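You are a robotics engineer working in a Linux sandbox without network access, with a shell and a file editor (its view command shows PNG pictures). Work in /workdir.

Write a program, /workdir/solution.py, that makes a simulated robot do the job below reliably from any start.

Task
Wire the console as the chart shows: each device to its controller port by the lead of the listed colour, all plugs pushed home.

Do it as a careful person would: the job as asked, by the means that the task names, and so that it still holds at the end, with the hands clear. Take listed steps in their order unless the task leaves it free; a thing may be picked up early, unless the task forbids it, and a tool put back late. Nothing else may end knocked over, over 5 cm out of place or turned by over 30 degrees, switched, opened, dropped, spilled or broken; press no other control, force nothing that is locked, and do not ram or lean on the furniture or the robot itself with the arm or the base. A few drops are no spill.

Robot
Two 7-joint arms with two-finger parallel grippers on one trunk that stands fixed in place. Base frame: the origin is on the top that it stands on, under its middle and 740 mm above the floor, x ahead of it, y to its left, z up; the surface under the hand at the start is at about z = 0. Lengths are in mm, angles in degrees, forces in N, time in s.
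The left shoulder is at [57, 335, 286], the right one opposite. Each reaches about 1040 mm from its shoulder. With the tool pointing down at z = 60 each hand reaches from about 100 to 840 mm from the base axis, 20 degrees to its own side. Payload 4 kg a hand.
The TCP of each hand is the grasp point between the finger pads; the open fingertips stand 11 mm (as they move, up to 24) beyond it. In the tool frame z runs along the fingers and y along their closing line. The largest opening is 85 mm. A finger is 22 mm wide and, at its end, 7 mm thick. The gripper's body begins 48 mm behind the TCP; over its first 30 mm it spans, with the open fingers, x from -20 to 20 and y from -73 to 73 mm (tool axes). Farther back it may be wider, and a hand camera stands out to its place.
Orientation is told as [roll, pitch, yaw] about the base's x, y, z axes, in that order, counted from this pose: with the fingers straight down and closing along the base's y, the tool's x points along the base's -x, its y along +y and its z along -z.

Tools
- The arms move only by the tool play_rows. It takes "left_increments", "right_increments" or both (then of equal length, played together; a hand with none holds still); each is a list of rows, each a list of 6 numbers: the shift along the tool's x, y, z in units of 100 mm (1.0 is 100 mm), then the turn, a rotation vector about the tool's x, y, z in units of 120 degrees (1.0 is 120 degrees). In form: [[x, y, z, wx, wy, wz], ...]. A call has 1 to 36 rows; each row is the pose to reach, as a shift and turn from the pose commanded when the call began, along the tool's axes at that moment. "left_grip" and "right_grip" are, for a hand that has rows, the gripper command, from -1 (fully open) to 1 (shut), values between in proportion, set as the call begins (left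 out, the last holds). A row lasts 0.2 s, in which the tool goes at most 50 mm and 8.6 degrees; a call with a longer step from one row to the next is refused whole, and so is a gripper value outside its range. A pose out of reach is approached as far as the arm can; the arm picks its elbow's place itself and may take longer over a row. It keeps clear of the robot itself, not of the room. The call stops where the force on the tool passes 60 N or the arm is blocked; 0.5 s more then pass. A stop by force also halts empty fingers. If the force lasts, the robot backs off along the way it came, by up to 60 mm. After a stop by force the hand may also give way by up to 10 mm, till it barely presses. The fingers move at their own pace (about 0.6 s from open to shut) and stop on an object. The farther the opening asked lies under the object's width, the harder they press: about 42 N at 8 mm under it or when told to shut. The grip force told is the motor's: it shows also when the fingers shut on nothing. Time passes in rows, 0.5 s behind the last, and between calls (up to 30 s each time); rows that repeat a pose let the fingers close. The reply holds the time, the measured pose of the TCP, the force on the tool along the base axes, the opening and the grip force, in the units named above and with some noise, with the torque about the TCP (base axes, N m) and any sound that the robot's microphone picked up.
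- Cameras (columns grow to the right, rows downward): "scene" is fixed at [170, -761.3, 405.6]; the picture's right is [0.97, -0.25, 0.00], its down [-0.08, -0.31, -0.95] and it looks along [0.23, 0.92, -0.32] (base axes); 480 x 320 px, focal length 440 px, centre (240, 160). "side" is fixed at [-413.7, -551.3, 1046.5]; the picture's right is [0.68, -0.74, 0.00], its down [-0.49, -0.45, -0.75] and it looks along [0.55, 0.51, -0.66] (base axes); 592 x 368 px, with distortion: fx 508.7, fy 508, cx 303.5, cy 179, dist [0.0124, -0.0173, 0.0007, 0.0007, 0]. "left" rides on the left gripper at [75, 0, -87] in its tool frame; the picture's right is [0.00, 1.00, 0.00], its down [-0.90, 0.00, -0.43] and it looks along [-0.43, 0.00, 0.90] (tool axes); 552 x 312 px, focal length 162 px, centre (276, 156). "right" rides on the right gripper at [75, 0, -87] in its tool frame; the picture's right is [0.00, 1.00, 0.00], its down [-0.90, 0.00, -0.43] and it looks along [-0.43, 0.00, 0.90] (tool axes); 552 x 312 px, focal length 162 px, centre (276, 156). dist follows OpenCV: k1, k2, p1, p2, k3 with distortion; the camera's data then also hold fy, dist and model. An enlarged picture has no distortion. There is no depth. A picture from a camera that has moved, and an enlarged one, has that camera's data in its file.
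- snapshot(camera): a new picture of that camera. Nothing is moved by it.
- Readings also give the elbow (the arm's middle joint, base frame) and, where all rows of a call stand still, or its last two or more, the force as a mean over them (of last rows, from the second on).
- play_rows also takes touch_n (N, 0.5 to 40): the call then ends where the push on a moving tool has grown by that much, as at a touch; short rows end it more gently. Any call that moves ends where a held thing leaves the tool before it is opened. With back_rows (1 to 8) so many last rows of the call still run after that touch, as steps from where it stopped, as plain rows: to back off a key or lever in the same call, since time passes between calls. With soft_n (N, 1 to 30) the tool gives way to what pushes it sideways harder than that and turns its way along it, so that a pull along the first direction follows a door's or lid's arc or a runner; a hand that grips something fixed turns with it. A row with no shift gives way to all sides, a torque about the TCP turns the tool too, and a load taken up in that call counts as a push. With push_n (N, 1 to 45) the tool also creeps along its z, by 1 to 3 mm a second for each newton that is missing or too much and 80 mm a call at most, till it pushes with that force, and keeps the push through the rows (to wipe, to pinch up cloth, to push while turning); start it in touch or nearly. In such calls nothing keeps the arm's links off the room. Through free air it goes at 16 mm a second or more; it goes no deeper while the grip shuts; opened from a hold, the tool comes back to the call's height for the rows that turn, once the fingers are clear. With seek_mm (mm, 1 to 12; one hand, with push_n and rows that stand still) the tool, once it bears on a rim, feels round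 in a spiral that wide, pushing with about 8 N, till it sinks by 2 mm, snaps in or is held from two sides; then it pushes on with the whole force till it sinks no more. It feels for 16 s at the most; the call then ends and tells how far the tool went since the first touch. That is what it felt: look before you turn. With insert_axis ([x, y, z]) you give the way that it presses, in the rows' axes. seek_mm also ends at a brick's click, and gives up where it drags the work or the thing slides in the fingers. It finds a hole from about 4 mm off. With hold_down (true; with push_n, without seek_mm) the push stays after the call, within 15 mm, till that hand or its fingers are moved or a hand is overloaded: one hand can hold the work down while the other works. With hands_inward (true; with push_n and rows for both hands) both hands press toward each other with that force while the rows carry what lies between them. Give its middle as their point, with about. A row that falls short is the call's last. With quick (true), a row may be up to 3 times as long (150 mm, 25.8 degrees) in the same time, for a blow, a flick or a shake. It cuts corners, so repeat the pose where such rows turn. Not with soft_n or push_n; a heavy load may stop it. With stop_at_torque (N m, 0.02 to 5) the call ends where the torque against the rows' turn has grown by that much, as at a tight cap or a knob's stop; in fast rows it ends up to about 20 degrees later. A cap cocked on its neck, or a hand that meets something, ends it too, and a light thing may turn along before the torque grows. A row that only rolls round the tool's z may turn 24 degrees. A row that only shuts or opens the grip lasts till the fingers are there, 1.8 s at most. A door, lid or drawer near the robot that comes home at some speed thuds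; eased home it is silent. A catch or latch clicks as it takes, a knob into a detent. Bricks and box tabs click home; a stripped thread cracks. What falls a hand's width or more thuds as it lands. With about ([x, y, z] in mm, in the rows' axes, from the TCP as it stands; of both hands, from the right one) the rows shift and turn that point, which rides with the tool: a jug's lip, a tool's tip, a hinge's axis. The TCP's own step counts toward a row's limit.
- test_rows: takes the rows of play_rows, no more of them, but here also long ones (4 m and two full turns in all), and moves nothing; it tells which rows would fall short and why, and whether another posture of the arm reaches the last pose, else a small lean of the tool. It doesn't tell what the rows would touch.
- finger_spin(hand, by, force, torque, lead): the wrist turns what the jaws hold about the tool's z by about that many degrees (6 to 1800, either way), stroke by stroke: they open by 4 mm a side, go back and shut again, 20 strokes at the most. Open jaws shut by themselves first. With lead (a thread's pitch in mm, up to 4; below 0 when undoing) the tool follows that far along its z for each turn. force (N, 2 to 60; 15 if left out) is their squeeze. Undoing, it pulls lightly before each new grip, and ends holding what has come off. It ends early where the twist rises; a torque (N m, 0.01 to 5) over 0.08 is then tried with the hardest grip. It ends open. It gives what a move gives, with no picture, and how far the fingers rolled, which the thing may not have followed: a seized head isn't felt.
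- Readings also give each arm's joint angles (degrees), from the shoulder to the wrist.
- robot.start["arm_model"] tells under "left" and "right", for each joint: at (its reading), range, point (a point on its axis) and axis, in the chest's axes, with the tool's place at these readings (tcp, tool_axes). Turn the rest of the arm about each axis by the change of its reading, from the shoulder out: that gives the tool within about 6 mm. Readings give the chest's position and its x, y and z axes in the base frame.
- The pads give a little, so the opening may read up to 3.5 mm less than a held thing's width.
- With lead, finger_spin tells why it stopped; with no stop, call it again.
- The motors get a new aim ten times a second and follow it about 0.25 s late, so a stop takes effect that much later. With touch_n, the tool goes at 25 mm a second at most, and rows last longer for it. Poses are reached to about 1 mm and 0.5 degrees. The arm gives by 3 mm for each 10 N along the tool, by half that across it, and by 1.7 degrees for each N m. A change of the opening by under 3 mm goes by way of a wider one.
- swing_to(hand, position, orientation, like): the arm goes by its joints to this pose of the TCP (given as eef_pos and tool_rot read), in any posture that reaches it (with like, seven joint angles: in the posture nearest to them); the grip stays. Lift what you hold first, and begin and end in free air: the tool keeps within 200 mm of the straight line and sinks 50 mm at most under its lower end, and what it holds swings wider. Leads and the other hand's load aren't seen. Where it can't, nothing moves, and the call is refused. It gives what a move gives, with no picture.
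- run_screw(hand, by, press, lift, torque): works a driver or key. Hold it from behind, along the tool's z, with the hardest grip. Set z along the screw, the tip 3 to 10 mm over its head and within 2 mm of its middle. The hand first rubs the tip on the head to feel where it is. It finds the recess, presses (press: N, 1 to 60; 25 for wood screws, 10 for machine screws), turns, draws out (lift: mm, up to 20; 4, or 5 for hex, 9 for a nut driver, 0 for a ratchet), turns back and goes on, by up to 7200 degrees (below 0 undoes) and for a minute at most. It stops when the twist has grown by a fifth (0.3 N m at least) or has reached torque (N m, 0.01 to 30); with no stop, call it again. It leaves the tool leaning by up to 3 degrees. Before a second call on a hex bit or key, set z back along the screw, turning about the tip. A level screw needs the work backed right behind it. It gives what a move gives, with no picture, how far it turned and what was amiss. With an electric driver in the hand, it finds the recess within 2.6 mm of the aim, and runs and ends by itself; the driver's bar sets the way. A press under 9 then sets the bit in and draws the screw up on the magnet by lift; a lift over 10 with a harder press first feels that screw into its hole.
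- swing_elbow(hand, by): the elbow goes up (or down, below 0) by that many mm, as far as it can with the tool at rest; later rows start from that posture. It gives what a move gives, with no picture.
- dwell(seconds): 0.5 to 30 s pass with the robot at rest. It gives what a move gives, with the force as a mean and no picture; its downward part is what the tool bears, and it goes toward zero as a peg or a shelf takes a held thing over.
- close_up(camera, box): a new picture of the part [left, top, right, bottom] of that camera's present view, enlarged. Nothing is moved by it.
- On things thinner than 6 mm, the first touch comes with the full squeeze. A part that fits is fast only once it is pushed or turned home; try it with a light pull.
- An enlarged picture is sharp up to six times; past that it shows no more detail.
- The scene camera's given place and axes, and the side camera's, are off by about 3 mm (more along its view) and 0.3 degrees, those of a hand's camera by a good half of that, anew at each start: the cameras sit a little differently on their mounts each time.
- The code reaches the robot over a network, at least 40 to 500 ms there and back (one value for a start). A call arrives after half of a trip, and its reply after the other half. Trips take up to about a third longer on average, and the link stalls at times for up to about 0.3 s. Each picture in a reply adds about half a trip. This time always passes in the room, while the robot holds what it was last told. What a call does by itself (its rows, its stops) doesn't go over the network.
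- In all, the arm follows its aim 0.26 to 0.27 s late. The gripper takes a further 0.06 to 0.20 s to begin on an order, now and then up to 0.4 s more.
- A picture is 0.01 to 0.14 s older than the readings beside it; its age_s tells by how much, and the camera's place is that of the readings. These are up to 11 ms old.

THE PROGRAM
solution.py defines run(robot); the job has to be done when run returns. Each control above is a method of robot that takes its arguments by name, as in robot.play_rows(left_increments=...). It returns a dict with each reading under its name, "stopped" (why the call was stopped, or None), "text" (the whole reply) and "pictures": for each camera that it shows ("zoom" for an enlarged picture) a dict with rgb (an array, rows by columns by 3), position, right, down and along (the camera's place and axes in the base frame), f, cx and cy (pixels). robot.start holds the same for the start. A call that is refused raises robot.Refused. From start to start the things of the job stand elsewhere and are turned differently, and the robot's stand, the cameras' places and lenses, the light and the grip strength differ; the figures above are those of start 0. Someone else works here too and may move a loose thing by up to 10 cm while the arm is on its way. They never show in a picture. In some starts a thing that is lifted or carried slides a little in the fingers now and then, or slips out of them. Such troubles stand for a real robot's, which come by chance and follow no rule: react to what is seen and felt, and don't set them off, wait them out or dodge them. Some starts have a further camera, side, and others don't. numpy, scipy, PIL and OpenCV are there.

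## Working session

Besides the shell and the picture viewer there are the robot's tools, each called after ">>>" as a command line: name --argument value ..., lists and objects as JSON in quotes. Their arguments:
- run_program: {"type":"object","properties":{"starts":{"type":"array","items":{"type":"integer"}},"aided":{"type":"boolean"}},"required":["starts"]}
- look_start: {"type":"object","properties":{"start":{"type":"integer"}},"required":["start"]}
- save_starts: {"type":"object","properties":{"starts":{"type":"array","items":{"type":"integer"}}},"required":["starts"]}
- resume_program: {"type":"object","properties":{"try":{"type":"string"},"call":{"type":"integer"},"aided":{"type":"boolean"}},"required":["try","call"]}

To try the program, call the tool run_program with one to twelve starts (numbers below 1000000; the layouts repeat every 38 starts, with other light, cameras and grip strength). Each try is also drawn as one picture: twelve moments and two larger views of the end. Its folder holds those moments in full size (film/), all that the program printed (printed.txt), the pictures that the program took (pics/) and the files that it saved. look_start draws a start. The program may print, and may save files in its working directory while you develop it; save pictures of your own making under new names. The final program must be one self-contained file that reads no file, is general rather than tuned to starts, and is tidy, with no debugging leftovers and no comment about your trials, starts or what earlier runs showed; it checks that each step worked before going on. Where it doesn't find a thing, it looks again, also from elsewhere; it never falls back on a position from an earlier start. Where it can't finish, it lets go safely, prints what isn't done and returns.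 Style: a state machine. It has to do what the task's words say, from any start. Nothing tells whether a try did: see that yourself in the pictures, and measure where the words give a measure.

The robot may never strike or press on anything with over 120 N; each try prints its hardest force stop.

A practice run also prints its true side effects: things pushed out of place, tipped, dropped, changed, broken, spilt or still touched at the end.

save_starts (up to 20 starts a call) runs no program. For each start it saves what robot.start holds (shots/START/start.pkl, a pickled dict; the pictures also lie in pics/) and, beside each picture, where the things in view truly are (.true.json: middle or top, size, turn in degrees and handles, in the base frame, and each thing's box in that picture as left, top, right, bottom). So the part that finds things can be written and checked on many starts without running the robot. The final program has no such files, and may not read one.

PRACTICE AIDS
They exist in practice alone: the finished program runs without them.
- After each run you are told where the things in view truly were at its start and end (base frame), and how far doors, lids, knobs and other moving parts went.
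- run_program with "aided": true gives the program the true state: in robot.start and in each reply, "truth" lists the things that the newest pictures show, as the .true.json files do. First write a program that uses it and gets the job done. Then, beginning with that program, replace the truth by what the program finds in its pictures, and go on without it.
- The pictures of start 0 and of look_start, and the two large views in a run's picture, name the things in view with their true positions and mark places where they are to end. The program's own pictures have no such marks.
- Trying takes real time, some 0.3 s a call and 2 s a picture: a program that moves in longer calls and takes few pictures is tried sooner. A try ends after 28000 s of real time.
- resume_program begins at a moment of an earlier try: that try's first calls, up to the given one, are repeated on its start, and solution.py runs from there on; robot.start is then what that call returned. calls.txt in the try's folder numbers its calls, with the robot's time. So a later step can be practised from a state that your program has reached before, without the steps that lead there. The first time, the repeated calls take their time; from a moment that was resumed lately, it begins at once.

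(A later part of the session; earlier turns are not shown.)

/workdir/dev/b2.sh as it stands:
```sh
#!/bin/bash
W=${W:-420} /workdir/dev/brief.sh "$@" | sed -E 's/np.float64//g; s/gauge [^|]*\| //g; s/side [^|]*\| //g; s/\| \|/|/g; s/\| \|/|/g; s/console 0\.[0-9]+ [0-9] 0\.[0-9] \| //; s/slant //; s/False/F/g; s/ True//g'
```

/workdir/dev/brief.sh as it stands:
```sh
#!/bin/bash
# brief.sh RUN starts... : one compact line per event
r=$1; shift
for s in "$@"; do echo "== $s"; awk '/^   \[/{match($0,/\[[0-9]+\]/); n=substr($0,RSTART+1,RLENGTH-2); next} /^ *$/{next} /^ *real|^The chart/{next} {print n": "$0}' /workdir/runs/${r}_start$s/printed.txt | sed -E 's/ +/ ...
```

>>> run_program --starts '[5,8,22,6,1,3,7,9]'

```text
start 5: the program ran to its end; ended at 830 s after 425 calls; force stops 0; side effects: none; picture: runs/017_start5/film.png
truly, at the start (base frame, mm): green lead middle [456.0, 452.0, 2.0]; green plug middle [432.0, 335.0, 7.0], turned -139.0 degrees; green plug middle [466.0, 333.0, 7.0], turned -8.0 degrees; yellow lead middle [263.0, 433.0, 2.0]; yellow plug middle [219.0, 322.0, 7.0], turned -21.0 degrees; yellow plug middle [254.0, 315.0, 7.0], turned -47.0 degrees; blue lead middle [538.0, 457.0, 2.0]; blue plug middle [562.0, 340.0, 7.0], turned -156.0 degrees; blue plug middle [595.0, 352.0, 7.0], turned 13.0 degrees; white lead middle [386.0, 425.0, 2.0]; white plug middle [365.0, 308.0, 7.0], turned -137.0 degrees; white plug middle [399.0, 307.0, 7.0], turned -6.0 degrees; red lead middle [344.0, 495.0, 2.0]; red plug middle [312.0, 380.0, 7.0], turned -164.0 degrees; red plug middle [346.0, 375.0, 7.0], turned -10.0 degrees; wiring console middle [343.0, 57.0, 32.0], turned -85.0 degrees
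truly, at the end (base frame, mm): green lead middle [268.0, 160.0, 67.0]; green plug middle [371.0, 184.0, 58.0], turned -169.0 degrees; green plug middle [294.0, 149.0, 58.0], turned -159.0 degrees; yellow lead middle [337.0, 62.0, 76.0]; yellow plug middle [377.0, 122.0, 58.0], turned 85.0 degrees; yellow plug middle [301.0, 76.0, 58.0], turned -157.0 degrees; blue lead middle [315.0, 88.0, 82.0]; blue plug middle [383.0, 61.0, 58.0], turned 39.0 degrees; blue plug middle [290.0, 186.0, 58.0], turned 64.0 degrees; white lead middle [398.0, -73.0, 69.0]; white plug middle [388.0, -1.0, 58.0], turned -82.0 degrees; white plug middle [312.0, -43.0, 58.0], turned 30.0 degrees; red lead middle [318.0, -62.0, 64.0]; red plug middle [305.0, 31.0, 58.0], turned 148.0 degrees; red plug middle [394.0, -63.0, 58.0], turned -67.0 degrees; wiring console middle [343.0, 57.0, 32.0], turned -85.0 degrees
truly, parts that move: door lever turns from 0 (shut) to 40 (open) degrees: -0 at the start, -0 to -0 on the way, -0 at the end
                                                                                                                                                                                                                                                                                                                                                                                                                                                                                                                                                                                                                                                                                                                                                                                                                                                                                                                                                                                                                                                                                                                                                                                                                                                                                                                                                                                                                    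                                                                                                                                                                                                                                                                                                                                                                                                                                                                                                                                                                                                                                                                                                                                                                                                                                                                                                                                                                                                                                                                                                                                                                    real 1299 s

start 8: the program ran to its end; ended at 754 s after 392 calls; force stops 0; side effects: none; picture: runs/017_start8/film.png
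truly, at the start (base frame, mm): green lead middle [562.0, 214.0, 2.0]; green plug middle [473.0, 136.0, 7.0], turned -124.0 degrees; green plug middle [499.0, 113.0, 7.0], turned -46.0 degrees; yellow lead middle [416.0, 379.0, 2.0]; yellow plug middle [312.0, 320.0, 7.0], turned -60.0 degrees; yellow plug middle [334.0, 293.0, 7.0], turned -86.0 degrees; blue lead middle [652.0, 114.0, 2.0]; blue plug middle [561.0, 38.0, 7.0], turned 142.0 degrees; blue plug middle [586.0, 14.0, 7.0], turned -49.0 degrees; white lead middle [519.0, 248.0, 4.0]; white plug middle [417.0, 184.0, 6.0], turned 128.0 degrees; white plug middle [442.0, 158.0, 6.0], turned 134.0 degrees; red lead middle [501.0, 284.0, 2.0]; red plug middle [389.0, 248.0, 7.0], turned -175.0 degrees; red plug middle [400.0, 221.0, 7.0], turned -60.0 degrees; wiring console middle [266.0, 24.0, 32.0], turned -132.0 degrees
truly, at the end (base frame, mm): green lead middle [295.0, 142.0, 78.0]; green plug middle [379.0, 89.0, 58.0], turned 32.0 degrees; green plug middle [301.0, 122.0, 58.0], turned 164.0 degrees; yellow lead middle [310.0, 85.0, 75.0]; yellow plug middle [337.0, 43.0, 58.0], turned -114.0 degrees; yellow plug middle [252.0, 68.0, 58.0], turned 152.0 degrees; blue lead middle [257.0, 92.0, 77.0]; blue plug middle [295.0, -3.0, 58.0], turned 37.0 degrees; blue plug middle [326.0, 150.0, 58.0], turned -153.0 degrees; white lead middle [172.0, -85.0, 56.0]; white plug middle [254.0, -49.0, 58.0], turned 149.0 degrees; white plug middle [171.0, -20.0, 58.0], turned -140.0 degrees; red lead middle [152.0, -32.0, 73.0]; red plug middle [212.0, -95.0, 58.0], turned -133.0 degrees; red plug middle [221.0, 34.0, 58.0], turned -26.0 degrees; wiring console middle [266.0, 24.0, 32.0], turned -132.0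 degrees
                                                                                                                                                                                                                                                                                                                                                                                                                                                                                                                                                                                                                                                                                                                                                                                                                                                                                                                                                                                                                                                                                                                                                                                                                                                                                                                                                                                                                                                                                                                                                                                                                                                                                                                                                                                                                                                                                                                                                                                                                                                                                                                                                                                                                                                                                                                                                                                                                                                                                       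                                                                                                 real 1112 s

start 22: the program ran to its end; ended at 1273 s after 639 calls; force stops 0; side effects: none; picture: runs/017_start22/film.png
truly, at the start (base frame, mm): green lead middle [404.0, 453.0, 2.0]; green plug middle [383.0, 335.0, 7.0], turned -138.0 degrees; green plug middle [418.0, 335.0, 7.0], turned -6.0 degrees; yellow lead middle [206.0, 433.0, 6.0]; yellow plug middle [161.0, 330.0, 6.0], turned -26.0 degrees; yellow plug middle [190.0, 314.0, 6.0], turned -5.0 degrees; blue lead middle [515.0, 426.0, 2.0]; blue plug middle [528.0, 307.0, 7.0], turned -162.0 degrees; blue plug middle [561.0, 316.0, 7.0], turned 7.0 degrees; white lead middle [324.0, 468.0, 3.0]; white plug middle [319.0, 360.0, 7.0], turned 166.0 degrees; white plug middle [351.0, 343.0, 7.0], turned 2.0 degrees; red lead middle [284.0, 442.0, 3.0]; red plug middle [248.0, 318.0, 6.0], turned -13.0 degrees; red plug middle [283.0, 334.0, 6.0], turned -18.0 degrees; wiring console middle [298.0, 70.0, 32.0], turned -77.0 degrees
truly, at the end (base frame, mm): green lead middle [302.0, 130.0, 83.0]; green plug middle [238.0, 155.0, 58.0], turned 162.0 degrees; green plug middle [309.0, 200.0, 58.0], turned 89.0 degrees; yellow lead middle [271.0, 49.0, 80.0]; yellow plug middle [324.0, 140.0, 58.0], turned 115.0 degrees; yellow plug middle [255.0, 83.0, 58.0], turned 53.0 degrees; blue lead middle [262.0, 103.0, 84.0]; blue plug middle [338.0, 80.0, 58.0], turned 6.0 degrees; blue plug middle [229.0, 191.0, 58.0], turned -77.0 degrees; white lead middle [381.0, -26.0, 66.0]; white plug middle [353.0, 19.0, 58.0], turned 18.0 degrees; white plug middle [283.0, -33.0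, 58.0], turned 25.0 degrees; red lead middle [329.0, -31.0, 88.0]; red plug middle [266.0, 39.0, 58.0], turned -160.0 degrees; red plug middle [367.0, -41.0, 58.0], turned 48.0 degrees; wiring console middle [299.0, 70.0, 32.0], turned -76.0 degrees
                                                                                                                                                                                                                                                                                                                                                                                                                                                                                                                                                                                                                                                                                                                                                                                                                                                                                                                                                                                                                                                                                                                                                                                                                                                                                                                                                                                                                                                                                                                                                                                                                                                                                                                                                                                                                                                                                                                                                                                                                                                                                                                                                                                                                                     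                                                                                                                                                                                                                                                                                                                                                   real 1796 s

start 6: the program ran to its end; ended at 1050 s after 503 calls; force stops 0; side effects: none; picture: runs/017_start6/film.png
truly, at the start (base frame, mm): green lead middle [449.0, 473.0, 2.0]; green plug middle [437.0, 354.0, 7.0], turned -133.0 degrees; green plug middle [472.0, 356.0, 7.0], turned -2.0 degrees; yellow lead middle [172.0, 493.0, 2.0]; yellow plug middle [178.0, 374.0, 7.0], turned 3.0 degrees; yellow plug middle [213.0, 381.0, 7.0], turned -23.0 degrees; blue lead middle [530.0, 507.0, 2.0]; blue plug middle [528.0, 387.0, 7.0], turned -169.0 degrees; blue plug middle [562.0, 392.0, 7.0], turned 0.0 degrees; white lead middle [385.0, 507.0, 2.0]; white plug middle [369.0, 389.0, 7.0], turned -136.0 degrees; white plug middle [403.0, 390.0, 7.0], turned -4.0 degrees; red lead middle [281.0, 484.0, 2.0]; red plug middle [295.0, 365.0, 7.0], turned -141.0 degrees; red plug middle [329.0, 375.0, 7.0], turned 12.0 degrees; wiring console middle [353.0, 117.0, 32.0], turned -81.0 degrees
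truly, at the end (base frame, mm): green lead middle [292.0, 177.0, 78.0]; green plug middle [299.0, 206.0, 58.0], turned 152.0 degrees; green plug middle [374.0, 246.0, 58.0], turned -177.0 degrees; yellow lead middle [316.0, 184.0, 68.0]; yellow plug middle [310.0, 133.0, 58.0], turned -177.0 degrees; yellow plug middle [383.0, 185.0, 58.0], turned 81.0 degrees; blue lead middle [287.0, 163.0, 77.0]; blue plug middle [393.0, 123.0, 58.0], turned 83.0 degrees; blue plug middle [293.0, 243.0, 59.0], turned -149.0 degrees; white lead middle [367.0, 80.0, 71.0]; white plug middle [328.0, 16.0, 58.0], turned -144.0 degrees; white plug middle [402.0, 62.0, 58.0], turned 3.0 degrees; red lead middle [321.0, 19.0, 76.0]; red plug middle [412.0, 1.0, 58.0], turned 80.0 degrees; red plug middle [317.0, 89.0, 58.0], turned -118.0 degrees; wiring console middle [353.0, 117.0, 32.0], turned -81.0 degrees
                                                                                                                                                                                                                                                                                                                                                                                                                                                                                                                                                                                                                                                                                                                                                                                                                                                                                                                                                                                                                                                                                                                                                                                                                                                                                                                                                                                                                                                                                                                                                    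                                                                                                                                                                                                                                                                                                                                                                                                                                                                                                                                                                                                                                                                                                                                                                                                                                                                                                                                                                                                                                    real 1530 s

start 1: the program ran to its end; ended at 1061 s after 525 calls; force stops 0; side effects: none; picture: runs/017_start1/film.png
truly, at the start (base frame, mm): green lead middle [395.0, 304.0, 2.0]; green plug middle [386.0, 185.0, 7.0], turned -6.0 degrees; green plug middle [421.0, 188.0, 7.0], turned 2.0 degrees; yellow lead middle [158.0, 297.0, 2.0]; yellow plug middle [104.0, 192.0, 7.0], turned -27.0 degrees; yellow plug middle [137.0, 180.0, 7.0], turned -53.0 degrees; blue lead middle [542.0, 300.0, 2.0]; blue plug middle [527.0, 181.0, 7.0], turned -175.0 degrees; blue plug middle [562.0, 182.0, 7.0], turned -6.0 degrees; white lead middle [339.0, 307.0, 2.0]; white plug middle [316.0, 191.0, 7.0], turned -162.0 degrees; white plug middle [351.0, 188.0, 7.0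], turned -10.0 degrees; red lead middle [281.0, 311.0, 2.0]; red plug middle [240.0, 198.0, 7.0], turned -106.0 degrees; red plug middle [274.0, 191.0, 7.0], turned -15.0 degrees; wiring console middle [297.0, -37.0, 32.0], turned -94.0 degrees
truly, at the end (base frame, mm): green lead middle [319.0, 104.0, 69.0]; green plug middle [345.0, 85.0, 60.0], turned 133.0 degrees; green plug middle [264.0, 62.0, 58.0], turned 160.0 degrees; yellow lead middle [389.0, 134.0, 18.0]; yellow plug middle [259.0, 135.0, 7.0], turned 85.0 degrees; yellow plug middle [293.0, 137.0, 7.0], turned 72.0 degrees; blue lead middle [295.0, 56.0, 77.0]; blue plug middle [337.0, -39.0, 58.0], turned 2.0 degrees; blue plug middle [267.0, 99.0, 58.0], turned 60.0 degrees; white lead middle [326.0, -175.0, 65.0]; white plug middle [333.0, -101.0, 58.0], turned -79.0 degrees; white plug middle [251.0, -130.0, 58.0], turned 40.0 degrees; red lead middle [250.0, -127.0, 82.0]; red plug middle [256.0, -56.0, 58.0], turned 62.0 degrees; red plug middle [329.0, -163.0, 58.0], turned -79.0 degrees; wiring console middle [297.0, -37.0, 32.0], turned -94.0 degrees
truly, parts that move: door lever turns from 0 (shut) to 40 (open) degrees: -0 at the start, -0 to -0 on the way, -0 at the end
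                                                                                                                                                                                                                                                                                                                                                                                                                                                                                                                                                                                                                                                                                                                                                                                                                                                                                                                                                                                                                                                                                                                                                                                                                                                                                                                                                                                                                                                                                                                                                                                                                                                                                                                                                                                                                                                                                                                                                                                                                                                                                                                                                                                                                                                                                                                                                                                                                                                                                                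                                                                                        real 1454 s

start 3: the program ran to its end; ended at 898 s after 438 calls; force stops 0; side effects: none; picture: runs/017_start3/film.png
truly, at the start (base frame, mm): green lead middle [386.0, 539.0, 3.0]; green plug middle [389.0, 422.0, 7.0], turned -171.0 degrees; green plug middle [423.0, 424.0, 7.0], turned -168.0 degrees; yellow lead middle [216.0, 536.0, 3.0]; yellow plug middle [165.0, 430.0, 6.0], turned 164.0 degrees; yellow plug middle [198.0, 418.0, 6.0], turned 163.0 degrees; blue lead middle [507.0, 562.0, 2.0]; blue plug middle [509.0, 443.0, 7.0], turned -167.0 degrees; blue plug middle [543.0, 448.0, 7.0], turned 2.0 degrees; white lead middle [334.0, 559.0, 3.0]; white plug middle [316.0, 432.0, 7.0], turned -54.0 degrees; white plug middle [350.0, 451.0, 7.0], turned 177.0 degrees; red lead middle [239.0, 577.0, 6.0]; red plug middle [246.0, 458.0, 7.0], turned -176.0 degrees; red plug middle [279.0, 465.0, 6.0], turned -171.0 degrees; wiring chart middle [572.0, 171.0, 133.0], turned -89.0 degrees
truly, at the end (base frame, mm): green lead middle [280.0, 273.0, 76.0]; green plug middle [340.0, 306.0, 58.0], turned 79.0 degrees; green plug middle [257.0, 289.0, 58.0], turned 169.0 degrees; yellow lead middle [283.0, 196.0, 71.0]; yellow plug middle [332.0, 244.0, 58.0], turned 41.0 degrees; yellow plug middle [248.0, 215.0, 58.0], turned 161.0 degrees; blue lead middle [249.0, 247.0, 83.0]; blue plug middle [324.0, 183.0, 58.0], turned 176.0 degrees; blue plug middle [262.0, 326.0, 58.0], turned 136.0 degrees; white lead middle [257.0, 48.0, 59.0]; white plug middle [316.0, 121.0, 58.0], turned -129.0 degrees; white plug middle [233.0, 97.0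, 58.0], turned -147.0 degrees; red lead middle [258.0, 89.0, 83.0]; red plug middle [242.0, 171.0, 58.0], turned 82.0 degrees; red plug middle [308.0, 60.0, 58.0], turned 67.0 degrees; wiring console middle [284.0, 188.0, 32.0], turned -97.0 degrees
                                                                                                                                                                                                                                                                                                                                                                                                                                                                                                                                                                                                                                                                                                                                                                                                                                                                                                                                                                                                                                                                                                                                                                                                                                                                                                                                                                                                                                                                                                                                                                                                                                                                                                                                                                                                                                                                                                                                                                                                                                                                                                                                                                                                                                     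                                                                                                                                                                                                                                                                                                                                                   real 1290 s

start 7: the program ran to its end; ended at 1052 s after 532 calls; force stops 0; side effects: none; picture: runs/017_start7/film.png
truly, at the start (base frame, mm): green lead middle [410.0, 395.0, 2.0]; green plug middle [391.0, 277.0, 7.0], turned -137.0 degrees; green plug middle [426.0, 277.0, 7.0], turned -5.0 degrees; yellow lead middle [186.0, 365.0, 2.0]; yellow plug middle [139.0, 255.0, 7.0], turned -28.0 degrees; yellow plug middle [173.0, 246.0, 7.0], turned -28.0 degrees; blue lead middle [501.0, 399.0, 2.0]; blue plug middle [522.0, 282.0, 7.0], turned -158.0 degrees; blue plug middle [555.0, 293.0, 7.0], turned 12.0 degrees; white lead middle [317.0, 367.0, 2.0]; white plug middle [323.0, 247.0, 7.0], turned -65.0 degrees; white plug middle [357.0, 254.0, 7.0], turned 7.0 degrees; red lead middle [254.0, 406.0, 2.0]; red plug middle [229.0, 289.0, 7.0], turned -157.0 degrees; red plug middle [263.0, 287.0, 7.0], turned -7.0 degrees; wiring chart middle [559.0, 21.0, 133.0], turned -93.0 degrees
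truly, at the end (base frame, mm): green lead middle [282.0, 169.0, 69.0]; green plug middle [283.0, 118.0, 61.0], turned 26.0 degrees; green plug middle [366.0, 134.0, 58.0], turned 76.0 degrees; yellow lead middle [272.0, 89.0, 66.0]; yellow plug middle [357.0, 72.0, 58.0], turned 44.0 degrees; yellow plug middle [272.0, 45.0, 58.0], turned -156.0 degrees; blue lead middle [282.0, 58.0, 79.0]; blue plug middle [348.0, 11.0, 58.0], turned 12.0 degrees; blue plug middle [288.0, 155.0, 58.0], turned 111.0 degrees; white lead middle [310.0, -85.0, 68.0]; white plug middle [255.0, -73.0, 58.0], turned 25.0 degrees; white plug middle [339.0, -50.0, 58.0], turned -12.0 degrees; red lead middle [283.0, -64.0, 80.0]; red plug middle [266.0, 0.0, 58.0], turned 78.0 degrees; red plug middle [330.0, -112.0, 58.0], turned -20.0 degrees; wiring console middle [309.0, 17.0, 32.0], turned -98.0 degrees
truly, parts that move: door lever turns from 0 (shut) to 40 (open) degrees: -0 at the start, -0 to -0 on the way, -0 at the end
                                                                                                                                                                                                                                                                                                                                                                                                                                                                                                                                                                                                                                                                                                                                                                                                                                                                                                                                                                                                                                                                                                                                                                                                                                                                                                                                                                                                                        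                                                                                                                                                                                                                                                                                                                                                                                                                                                                                                                                                                                                                                                                                                                                                                                                                                                                                                                                                                                                                                                                                                                                                                real 1577 s

start 9: the program ran to its end; ended at 1169 s after 544 calls; force stops 0; side effects: none; picture: runs/017_start9/film.png
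truly, at the start (base frame, mm): green lead middle [398.0, 509.0, 3.0]; green plug middle [390.0, 388.0, 6.0], turned -175.0 degrees; green plug middle [422.0, 394.0, 6.0], turned -173.0 degrees; yellow lead middle [131.0, 522.0, 2.0]; yellow plug middle [146.0, 404.0, 7.0], turned 7.0 degrees; yellow plug middle [180.0, 414.0, 7.0], turned -18.0 degrees; blue lead middle [428.0, 515.0, 5.0]; blue plug middle [474.0, 403.0, 6.0], turned -152.0 degrees; blue plug middle [504.0, 425.0, 6.0], turned -153.0 degrees; white lead middle [338.0, 501.0, 2.0]; white plug middle [323.0, 383.0, 7.0], turned -85.0 degrees; white plug middle [358.0, 383.0, 7.0], turned -5.0 degrees; red lead middle [264.0, 511.0, 2.0]; red plug middle [242.0, 394.0, 7.0], turned -158.0 degrees; red plug middle [277.0, 392.0, 7.0], turned -6.0 degrees; wiring chart middle [551.0, 58.0, 133.0], turned -84.0 degrees
truly, at the end (base frame, mm): green lead middle [330.0, 190.0, 95.0]; green plug middle [264.0, 218.0, 58.0], turned 127.0 degrees; green plug middle [347.0, 231.0, 58.0], turned 147.0 degrees; yellow lead middle [288.0, 106.0, 81.0]; yellow plug middle [250.0, 146.0, 58.0], turned 64.0 degrees; yellow plug middle [336.0, 170.0, 58.0], turned 69.0 degrees; blue lead middle [270.0, 151.0, 81.0]; blue plug middle [270.0, 255.0, 58.0], turned 40.0 degrees; blue plug middle [325.0, 109.0, 58.0], turned 178.0 degrees; white lead middle [316.0, -12.0, 75.0]; white plug middle [314.0, 48.0, 58.0], turned 27.0 degrees; white plug middle [229.0, 28.0, 58.0], turned 22.0 degrees; red lead middle [207.0, 29.0, 76.0]; red plug middle [303.0, -13.0, 58.0], turned -173.0 degrees; red plug middle [242.0, 101.0, 58.0], turned -26.0 degrees; wiring console middle [286.0, 116.0, 32.0], turned -100.0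 degrees
                                                                                                                                                                                                                                                                                                                                                                                                                                                                                                                                                                                                                                                                                                                                                                                                                                                                                                                                                                                                                                                                                                                                                                                                                                                                                                                                                                                                                                                                                                                                                                                                                                                                                                                                                                                                                                                                                                                                                                                                                                                                                                                                                                                                                                                                                                                                                                                                                                                                                       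                                                                                                 real 1616 s
```

```bash
cd /workdir/dev; W=400 ./b2.sh 017 1 7 | cut -c1-600
```

```text
== 1
| found [(-228 39 1), (-228 5 1)]
24: T white at [-228 5] 35 c137  | landing READY LAMP [160 -200] -68 | feel 4.4 | thrust 6 7.8 [-1 -0] | depth 17.1 [-1.3 -0.4] 1.2 | seat -0.25 0.36 0.36 | HOME READY LAMP. | found [(183 -196 -86)] | detour 0.6
57: T white at [183 -196] 50 c257  | detour 0.6 | feel 4.3 | thrust 6 7.0 [-0.6 0.3] | depth 13.5 [0.2 -0.2] 1.2 F | seat 2.25 0.31 0.26 | depth 9.8 [0.7 0.2] 0.7 F | seat 6.25 0.3 0.29 | swept F | feel 4.2 | thrust 6 8.2 [-2.1 0.2] | depth 14.0 [-1.9 0.2] 1.0 | seat 6.25 
111: T red at [-226 -36] 35 c155  | landing BUZZER [140 -240] -87 | detour 0.6 | feel 1.0 [0.5 0.1] | thrust 6 4.6 [-1.1 0.4] | depth 16.2 [-1.9 0.8] 1.4 | seat 0.0 0.31 0.31 | HOME BUZZER. | found [(133 -238 -99)] | detour 0.6
149: T red at [133 -238] 42 c190  | detour 0.6 | detour 0.6 | detour 1.0 | feel 0.9 [0.9 -0.4] | thrust 6 1.3 [0.4 0.1] | thrust 4 8.9 [-1.3 -0] | depth 15.9 [-1.8 0.3] 0.8 | seat -0.25 0.39 0.39 | HOME OUT 1. | console 0.71 6 1.3 | found [(-215 -207 -15), (-205 -173 -16)]
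185: T yellow at [-205 -173] 130 c354 F  | detour 0.6 | detour 1.0 | detour 1.6
194: !! 'lay_down': there is no free way for the arm. | console 0.74 6 1.1 | found [(-235 249 6), (-232 215 5)]
202: T blue at [-232 215] 35 c256  | landing CUBE SENSOR [-260 -20] -167 | detour 0.6 | feel 5.2 | depth 15.8 [-0.6 -1.2] 1.3 | seat -0.25 0.33 0.33 | HOME CUBE SENSOR. | found [(-287 -55 -139)]
229: T blue at [-287 -55] 42 c180  | feel 5.3 | depth 15.2 [-1.1 -0.3] 1.1 | seat -0.25 0.41 0.41 | HOME IN 1. | console 0.73 6 1.1 | found [(-182 -59 -83), (-169 -12 -99)]
260: !! 'approach': the hand has no room at the yellow plug. | console 0.74 6 1.3 | found [(-227 75 9), (-234 108 10)]
266: T green at [-234 108] 50 c307  | landing IN 2 [-340 -80] -171 | ring {} | swept F | feel 0.8 [1.2 0.2] | thrust 6 1.0 [0.9 -0.5] | thrust 4 9.1 [-2.7 0.3] | depth 16.1 [-2 -0] 0.5 | seat -0.25 0.39 0.39 | HOME IN 2. | found [(-353 -81 171)]
300: T green at [-353 -81] 35 c178  | swept F | feel 1.8 [-0.6 0.2] | thrust 6 6.2 [-1.1 -0] | depth 14.5 [-1.3 -0.5] 1.1 | seat 1.75 0.3 0.26 | HOME START BUTTON. | console 0.73 6 1.2 | found [(-169 -50 -97), (-174 -14 -108)]
336: !! 'approach': the hand has no room at the yellow plug. | console 0.7 6 1.1 | found [(-168 -49 -97), (-174 -14 -108)]
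341: !! 'approach': the hand has no room at the yellow plug. | console 0.73 6 1.3 | found [(-169 -49 -97), (-174 -14 -107)]
346: !! 'approach': the hand has no room at the yellow plug. | console 0.73 6 1.0 | found [(-168 -49 -97), (-174 -14 -108)]
351: !! 'approach': the hand has no room at the yellow plug. | console 0.7 6 1.4 | found [(-169 -50 -97), (-174 -14 -107)]
356: !! 'approach': the hand has no room at the yellow plug. | console 0.73 6 1.0 | found [(-168 -49 -97), (-174 -14 -108)]
361: !! 'approach': the hand has no room at the yellow plug. | console 0.73 6 1.5 | found [(-168 -48 -97), (-174 -14 -107)]
366: !! 'approach': the hand has no room at the yellow plug. | console 0.7 6 1.3 | found [(-168 -49 -97), (-174 -14 -108)]
371: !! 'approach': the hand has no room at the yellow plug. | found [(-168 -50 -97), (-174 -14 -108)]
376: !! 'approach': the hand has no room at the yellow plug. | console 0.73 6 1.1 | found [(-168 -49 -97), (-174 -14 -106)]
381: !! 'approach': the hand has no room at the yellow plug. | console 0.7 6 1.5 | found [(-169 -49 -98), (-174 -14 -108)]
386: !! 'approach': the hand has no room at the yellow plug. | found [(-169 -50 -97), (-174 -14 -108)]
391: !! 'approach': the hand has no room at the yellow plug. | console 0.73 6 1.2 | found [(-169 -49 -97), (-174 -14 -106)]
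396: !! 'approach': the hand has no room at the yellow plug. | console 0.7 6 1.2 | found [(-168 -49 -97), (-174 -14 -108)]
401: !! 'approach': the hand has no room at the yellow plug. | console 0.73 5 1.0 | found [(-169 -49 -98), (-174 -14 -108)]
406: !! 'approach': the hand has no room at the yellow plug. | console 0.73 6 1.1 | found [(-169 -49 -97), (-174 -14 -107)]
411: !! 'approach': the hand has no room at the yellow plug. | console 0.7 6 1.1 | found [(-168 -49 -97), (-174 -14 -109)]
416: !! 'approach': the hand has no room at the yellow plug. | console 0.73 6 1.1 | found [(-168 -49 -97), (-174 -14 -108)]
421: !! 'approach': the hand has no room at the yellow plug. | console 0.73 6 1.4 | found [(-169 -49 -98), (-174 -14 -108)]
426: !! 'approach': the hand has no room at the yellow plug. | console 0.7 6 1.2 | found [(-168 -49 -98), (-174 -14 -107)]
2 431: !! 'approach': the hand has no room at the yellow plug. | console 0.73 6 1.1 | found [(-168 -49 -97), (-174 -14 -108)]
441: !! 'approach': the hand has no room at the yellow plug. | console 0.7 7 1.0 | found [(-168 -49 -97), (-174 -14 -109)]
446: !! 'approach': the hand has no room at the yellow plug. | console 0.73 6 1.2 | found [(-169 -49 -97), (-174 -14 -108)]
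451: !! 'approach': the hand has no room at the yellow plug. | console 0.73 6 1.2 | found [(-169 -50 -97), (-174 -14 -107)]
456: !! 'approach': the hand has no room at the yellow plug. | console 0.7 6 1.0 | found [(-168 -49 -97), (-174 -14 -107)]
461: !! 'approach': the hand has no room at the yellow plug. | console 0.73 6 1.3 | found [(-168 -49 -97), (-174 -14 -108)]
466: !! 'approach': the hand has no room at the yellow plug. | console 0.73 6 1.2 | found [(-168 -49 -97), (-174 -14 -108)]
471: !! 'approach': the hand has no room at the yellow plug. | Not done: the yellow lead isn't in GUARD SWITCH; the yellow lead isn't in IN 4; the plugs haven't had their last check
== 7
| found [(-230 -17 17), (-242 17 21)]
24: T white at [-242 17] 35 c161  | landing READY LAMP [200 -180] -58 | feel 5.4 | depth 18.2 [-0.9 0.2] 0.7 | seat 0.25 0.34 0.34 | HOME READY LAMP. | found [(162 -154 -87)]
58: T white at [162 -154] 90 c11 F  | detour 0.6 | laying 1 [280 140] 58 363 | drift -7 | found [(286 136 51)]
74: T white at [286 136] 35 c175  | feel 0.6 [1.2 0] | feel 0.9 [-0.6 0.1] | thrust 6 1.1 [0.3 -0.3] | thrust 4 7.8 [-3.6 1.4] | depth 18.8 [-4.2 0.9] 1.0 | seat -0.5 0.28 0.28 | HOME OUT 3. | found [(-258 -116 3), (-261 -81 4)]
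111: T red at [-261 -81] 35 c129  | landing BUZZER [200 -200] -72 | feel 5.3 | depth 17.8 [-1.4 -0.5] 1.1 | seat -0.25 0.34 0.34 | HOME BUZZER. | found [(198 -197 -72)]
139: T red at [198 -197] 50 c163  | detour 0.6 | feel 5.9 | depth 16.6 [0.2 1.8] 1.3 | seat 0.0 0.34 0.34 | HOME OUT 1. | found [(-207 -164 -7), (-212 -198 -6)]
173: T yellow at [-207 -164] 30 c300  | landing IN 4 [-260 -120] -161 | detour 0.6 | feel 6.2 | depth 18.8 [0.1 0.4] 0.4 | seat -0.75 0.4 0.4 | HOME IN 4. | found [(-279 -87 -163)]
201: T yellow at [-279 -87] 50 c255  | feel 2.0 [-1.7 -0.3] | thrust 6 2.2 [-0.1 0.1] | thrust 4 10.0 [-2.3 -0.6] | depth 18.9 [-2.8 -0.2] 1.4 | seat -1.25 0.36 0.36 | HOME GUARD SWITCH. | found [(-293 177 27), (-308 208 28)]
233: T blue at [-293 177] 35 c166  | landing CUBE SENSOR [-100 -200] -113 | detour 0.6 | ring {} | swept F | ring {} | swept F | ring {} | feel 4.4 | thrust 6 8.0 [-0.3 0.8] | depth 17.9 [-0.8 0.8] 0.9 | seat 0.5 0.21 0.21 | HOME CUBE SENSOR. | found [(-113 -197 -123)]
275: T blue at [-113 -197] 50 c214  | feel 5.3 | depth 15.5 [-0.6 -0.1] 1.0 | seat -0.5 0.39 0.39 | HOME IN 1. | found [(-270 47 7), (-274 81 8)]
307: T green at [-274 81] 35 c129  | landing START BUTTON [-340 -80] -151 | detour 0.6 | feel 5.2 | depth 16.6 [-0.5 -0.3] 0.6 | seat -1.0 0.32 0.32 | HOME START BUTTON. | found [(-377 -88 -146)]
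336: T green at [-377 -88] 35 c232  | detour 0.6 | feel 4.1 | thrust 6 7.4 [0.7 -0.3] | depth 15.6 [0.3 0.3] 0.7 F | seat 1.75 0.3 0.24 | swept F | feel 4.3 | thrust 6 7.3 [0.4 1] | depth 11.9 [0.7 1.1] 0.8 F | seat 1.75 0.37 0.24 | swept F | feel 1.2 [
398: !! 'draw_back': the plug didn't go home in IN 2. | laying 1 [-340 -160] -142 185 | drift 15 | found [(-340 -155 -127)]
409: T green at [-340 -155] 35 c166  | detour 0.6 | swept F | swept F | feel 6.0 | depth 14.7 [0.5 -0.2] 0.7 | seat -1.0 0.34 0.34 | HOME IN 2. | detour 0.6 | heights [(1.0), (2.0), (-1.0), (1.0), (-1.0), (-1.0), 
458: The console is wired as the chart shows.
```

```bash
cd /workdir/dev; W=2000 ./b2.sh 017 1 | sed -n '4p'; W=2000 ./b2.sh 017 7 | tail -5; grep -v '^   \[' ../runs/017_start7/printed.txt | tail -32 | cut -c1-200; cat at.py | head -40
```

```text
57: T white at [183 -196] 50 c257  | detour 0.6 | feel 4.3 | thrust 6 7.0 [-0.6 0.3] | depth 13.5 [0.2 -0.2] 1.2 F | seat 2.25 0.31 0.26 | depth 9.8 [0.7 0.2] 0.7 F | seat 6.25 0.3 0.29 | swept F | feel 4.2 | thrust 6 8.2 [-2.1 0.2] | depth 14.0 [-1.9 0.2] 1.0 | seat 6.25 0.33 0.32 | HOME OUT 3. | found [(-231 -71 -9), (-226 -36 -8)]
307: T green at [-274 81] 35 c129  | landing START BUTTON [-340 -80] -151 | detour 0.6 | feel 5.2 | depth 16.6 [-0.5 -0.3] 0.6 | seat -1.0 0.32 0.32 | HOME START BUTTON. | found [(-377 -88 -146)]
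336: T green at [-377 -88] 35 c232  | detour 0.6 | feel 4.1 | thrust 6 7.4 [0.7 -0.3] | depth 15.6 [0.3 0.3] 0.7 F | seat 1.75 0.3 0.24 | swept F | feel 4.3 | thrust 6 7.3 [0.4 1] | depth 11.9 [0.7 1.1] 0.8 F | seat 1.75 0.37 0.24 | swept F | feel 1.2 [0.6 0.1] | thrust 6 4.8 [1.2 0.1] | depth 12.1 [1.3 0] 0.3 F | seat 1.75 0.33 0.25
398: !! 'draw_back': the plug didn't go home in IN 2. | laying 1 [-340 -160] -142 185 | drift 15 | found [(-340 -155 -127)]
409: T green at [-340 -155] 35 c166  | detour 0.6 | swept F | swept F | feel 6.0 | depth 14.7 [0.5 -0.2] 0.7 | seat -1.0 0.34 0.34 | HOME IN 2. | detour 0.6 | heights [(1.0), (2.0), (-1.0), (1.0), (-1.0), (-1.0), (-1.0), (-1.0), (-1.0), (3.0)]
458: The console is wired as the chart shows.
   ring [1.1 0.7]
   swept False
   ring [1.  0.6]
   feel 1.2 [0.6 0.1]
   thrust 6 4.8 [1.2 0.1]
   depth 12.1 [1.3 0. ] 0.3 False
   seat 1.75 0.33 0.25
Setback in 'draw_back': the plug didn't go home in IN 2.
   laying 1 [-340. -160.] -142 185
   drift 15
   found [(-340.0, -155.0, 6.0, -127)]
Taking green at [-340. -155.] slant 35 cost 166 True 
   near 0.85 [0.2 0.6] 2.0
   detour 0.6
   side 90 cost 100
   rings 1
   gauge 0.44 [-5.1  1.1  2.8] -16
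   side 75 cost 110
   ring [0.7 0.5]
   swept False
   ring [0.6 0.5]
   swept False
   ring [0.4 0.5]
   feel 6.0 
   depth 14.7 [ 0.5 -0.2] 0.7 True
   seat -1.0 0.34 0.34
The green plug is home in IN 2.
   console 0.65 7 0.6
   detour 0.6
   heights [np.float64(1.0), np.float64(2.0), np.float64(-1.0), np.float64(1.0), np.float64(-1.0), np.float64(-1.0), np.float64(-1.0), np.float64(-1.0), np.float64(-1.0), np.float64(3.0)]
The console is wired as the chart shows.
                                                                                                                                                                                                        
# at.py RUNSTART:n,n ... : the program's picture at (or first after) my call number n; fN = film frame
import sys,pickle
from lib import *
I=[];N=[];cols=3;W=552;C={}
for a in sys.argv[1:]:
    if a.startswith('cols='): cols=int(a[5:]); continue
    if a.startswith('w='): W=int(a[2:]); continue
    r,ns=a.split(':'); r=r if 'start' in r else r.replace('_','_start')
    L=C.get(r) or C.setdefault(r,readlog(r))
    for n in ns.split(','):
        if n[0]=='f':
            F=pickle.load(open(f'/workdir/runs/{r}/film.pkl','rb')); lo,hi=map(int,n[1:].split('-'))
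            P=[(k,cv2.imdecode(j,-1)) for k,j in F if lo<=k<=hi]
        else:
            lo,hi=map(int,n.split('-')) if '-' in n else (int(n),10**6)
            P=[(k,list(L[k][2]['pictures'].values())[0]['rgb']) for k in range(lo,min(hi+1,len(L))) if L[k][2].get('pictures')]
            if '-' not in n: P=P[:1]
        for k,i in P: I.append(cv2.resize(i,(W,int(W*i.shape[0]/i.shape[1])),interpolation=cv2.INTER_AREA)); N.append(f'{r[9:]}:{k}')
mont(I,cols,'/workdir/view/a.png',N)
```

```bash
cd /workdir/dev; python3 at.py 017_7:350-440 cols=4 w=480; grep -E '^   \[(35[0-9]|36[0-9]|43[0-9])\]' ../runs/017_start7/printed.txt | cut -c1-220 | sed -E 's/q \[[^]]*\]//'
```

```text
   [350] close_up
   [351] t=822.2 (3) play_ l [297.9, 116.5, 125.9] F [-0.3, 0.1, -0.2] w 12.9 
   [352] t=824.1 (4) play_ l [298.5, 116.6, 96.4] F [0.3, 0.5, 1.3] w 12.9 
   [353] close_up
   [354] t=825.6 (3) play_ l [298.2, 115.2, 93.9] F [-0.1, 0.3, 0.6] w 12.9 
   [355] t=827.6 (4) play_ l [299.1, 115.6, 85.6] F [0.7, -0.4, -1.5] w 12.9  stopped in row 6 (left hand): the force on the tool changed by as much as was asked; the commanded pose now lie
   [356] t=829.5 (4) play_ l [299.3, 115.8, 82.3] F [1.7, -0.9, 4.0] w 12.9 
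   [357] t=831.4 (5) play_ l [298.8, 115.2, 73.9] F [1.2, 0.2, 25.4] w 12.9 
   [358] close_up
   [359] t=833.2 (4) play_ l [298.2, 115.7, 86.5] F [-0.4, 0.1, 0.2] w 12.9 
   [360] t=834.8 (3) play_ l [298.1, 116.0, 171.0] F [-0.2, 0.4, 0.1] w 12.9 
   [361] close_up
   [362] t=836.0 (2) play_ l [297.9, 116.5, 145.0] F [-0.1, 1.0, 0.3] w 12.9 
   [363] close_up
   [364] t=838.9 (2) play_ l [298.3, 117.9, 121.5] F [0.0, 0.2, -0.1] w 12.9 
   [365] t=840.8 (4) play_ l [298.5, 117.6, 92.7] F [0.1, -1.7, -0.2] w 12.9 
   [366] close_up
   [367] t=842.1 (2) play_ l [304.5, 115.4, 92.9] F [0.4, -0.1, 0.2] w 12.9 
   [368] t=843.8 (4) play_ l [305.3, 115.6, 86.2] F [-0.3, 0.1, 0.4] w 12.9  stopped in row 5 (left hand): the force on the tool changed by as much as was asked; the commanded pose now lies
   [369] t=844.8 (2) play_ l [305.4, 114.1, 86.9] F [-0.3, 0.0, -0.3] w 12.9 
   [430] t=974.0 (3) play_ l [297.6, 111.2, 92.1] F [-0.8, -0.9, -0.2] w 12.8  stopped in row 5 (left hand): the force on the tool changed by as much as was asked; the commanded pose now li
   [431] t=974.9 (1) play_ l [297.1, 112.0, 93.0] F [-0.1, 0.0, 0.2] w 12.8 
   [432] t=982.2 (16) play_ l [290.2, 114.9, 92.8] F [0.7, 0.0, 0.1] w 12.8 
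   [433] t=983.6 (3) play_ l [290.7, 114.9, 100.4] F [0.3, 0.4, -0.3] w 12.8 
   [434] close_up
   [435] t=984.8 (2) play_ l [284.8, 117.1, 100.3] F [0.2, 0.1, -0.1] w 12.8 
   [436] t=986.9 (4) play_ l [285.0, 117.0, 91.9] F [1.3, 1.3, -0.7] w 12.8  stopped in row 5 (left hand): the force on the tool changed by as much as was asked; the commanded pose now lie
   [437] t=987.8 (1) play_ l [284.8, 117.0, 92.9] F [-0.3, -0.4, 0.0] w 12.8 
   [438] t=997.7 (24) play_ l [291.4, 114.8, 92.9] F [-0.3, 0.0, -0.1] w 12.8 
   [439] t=999.0 (3) play_ l [291.8, 114.4, 101.2] F [-0.1, -0.4, 0.2] w 12.8 
```

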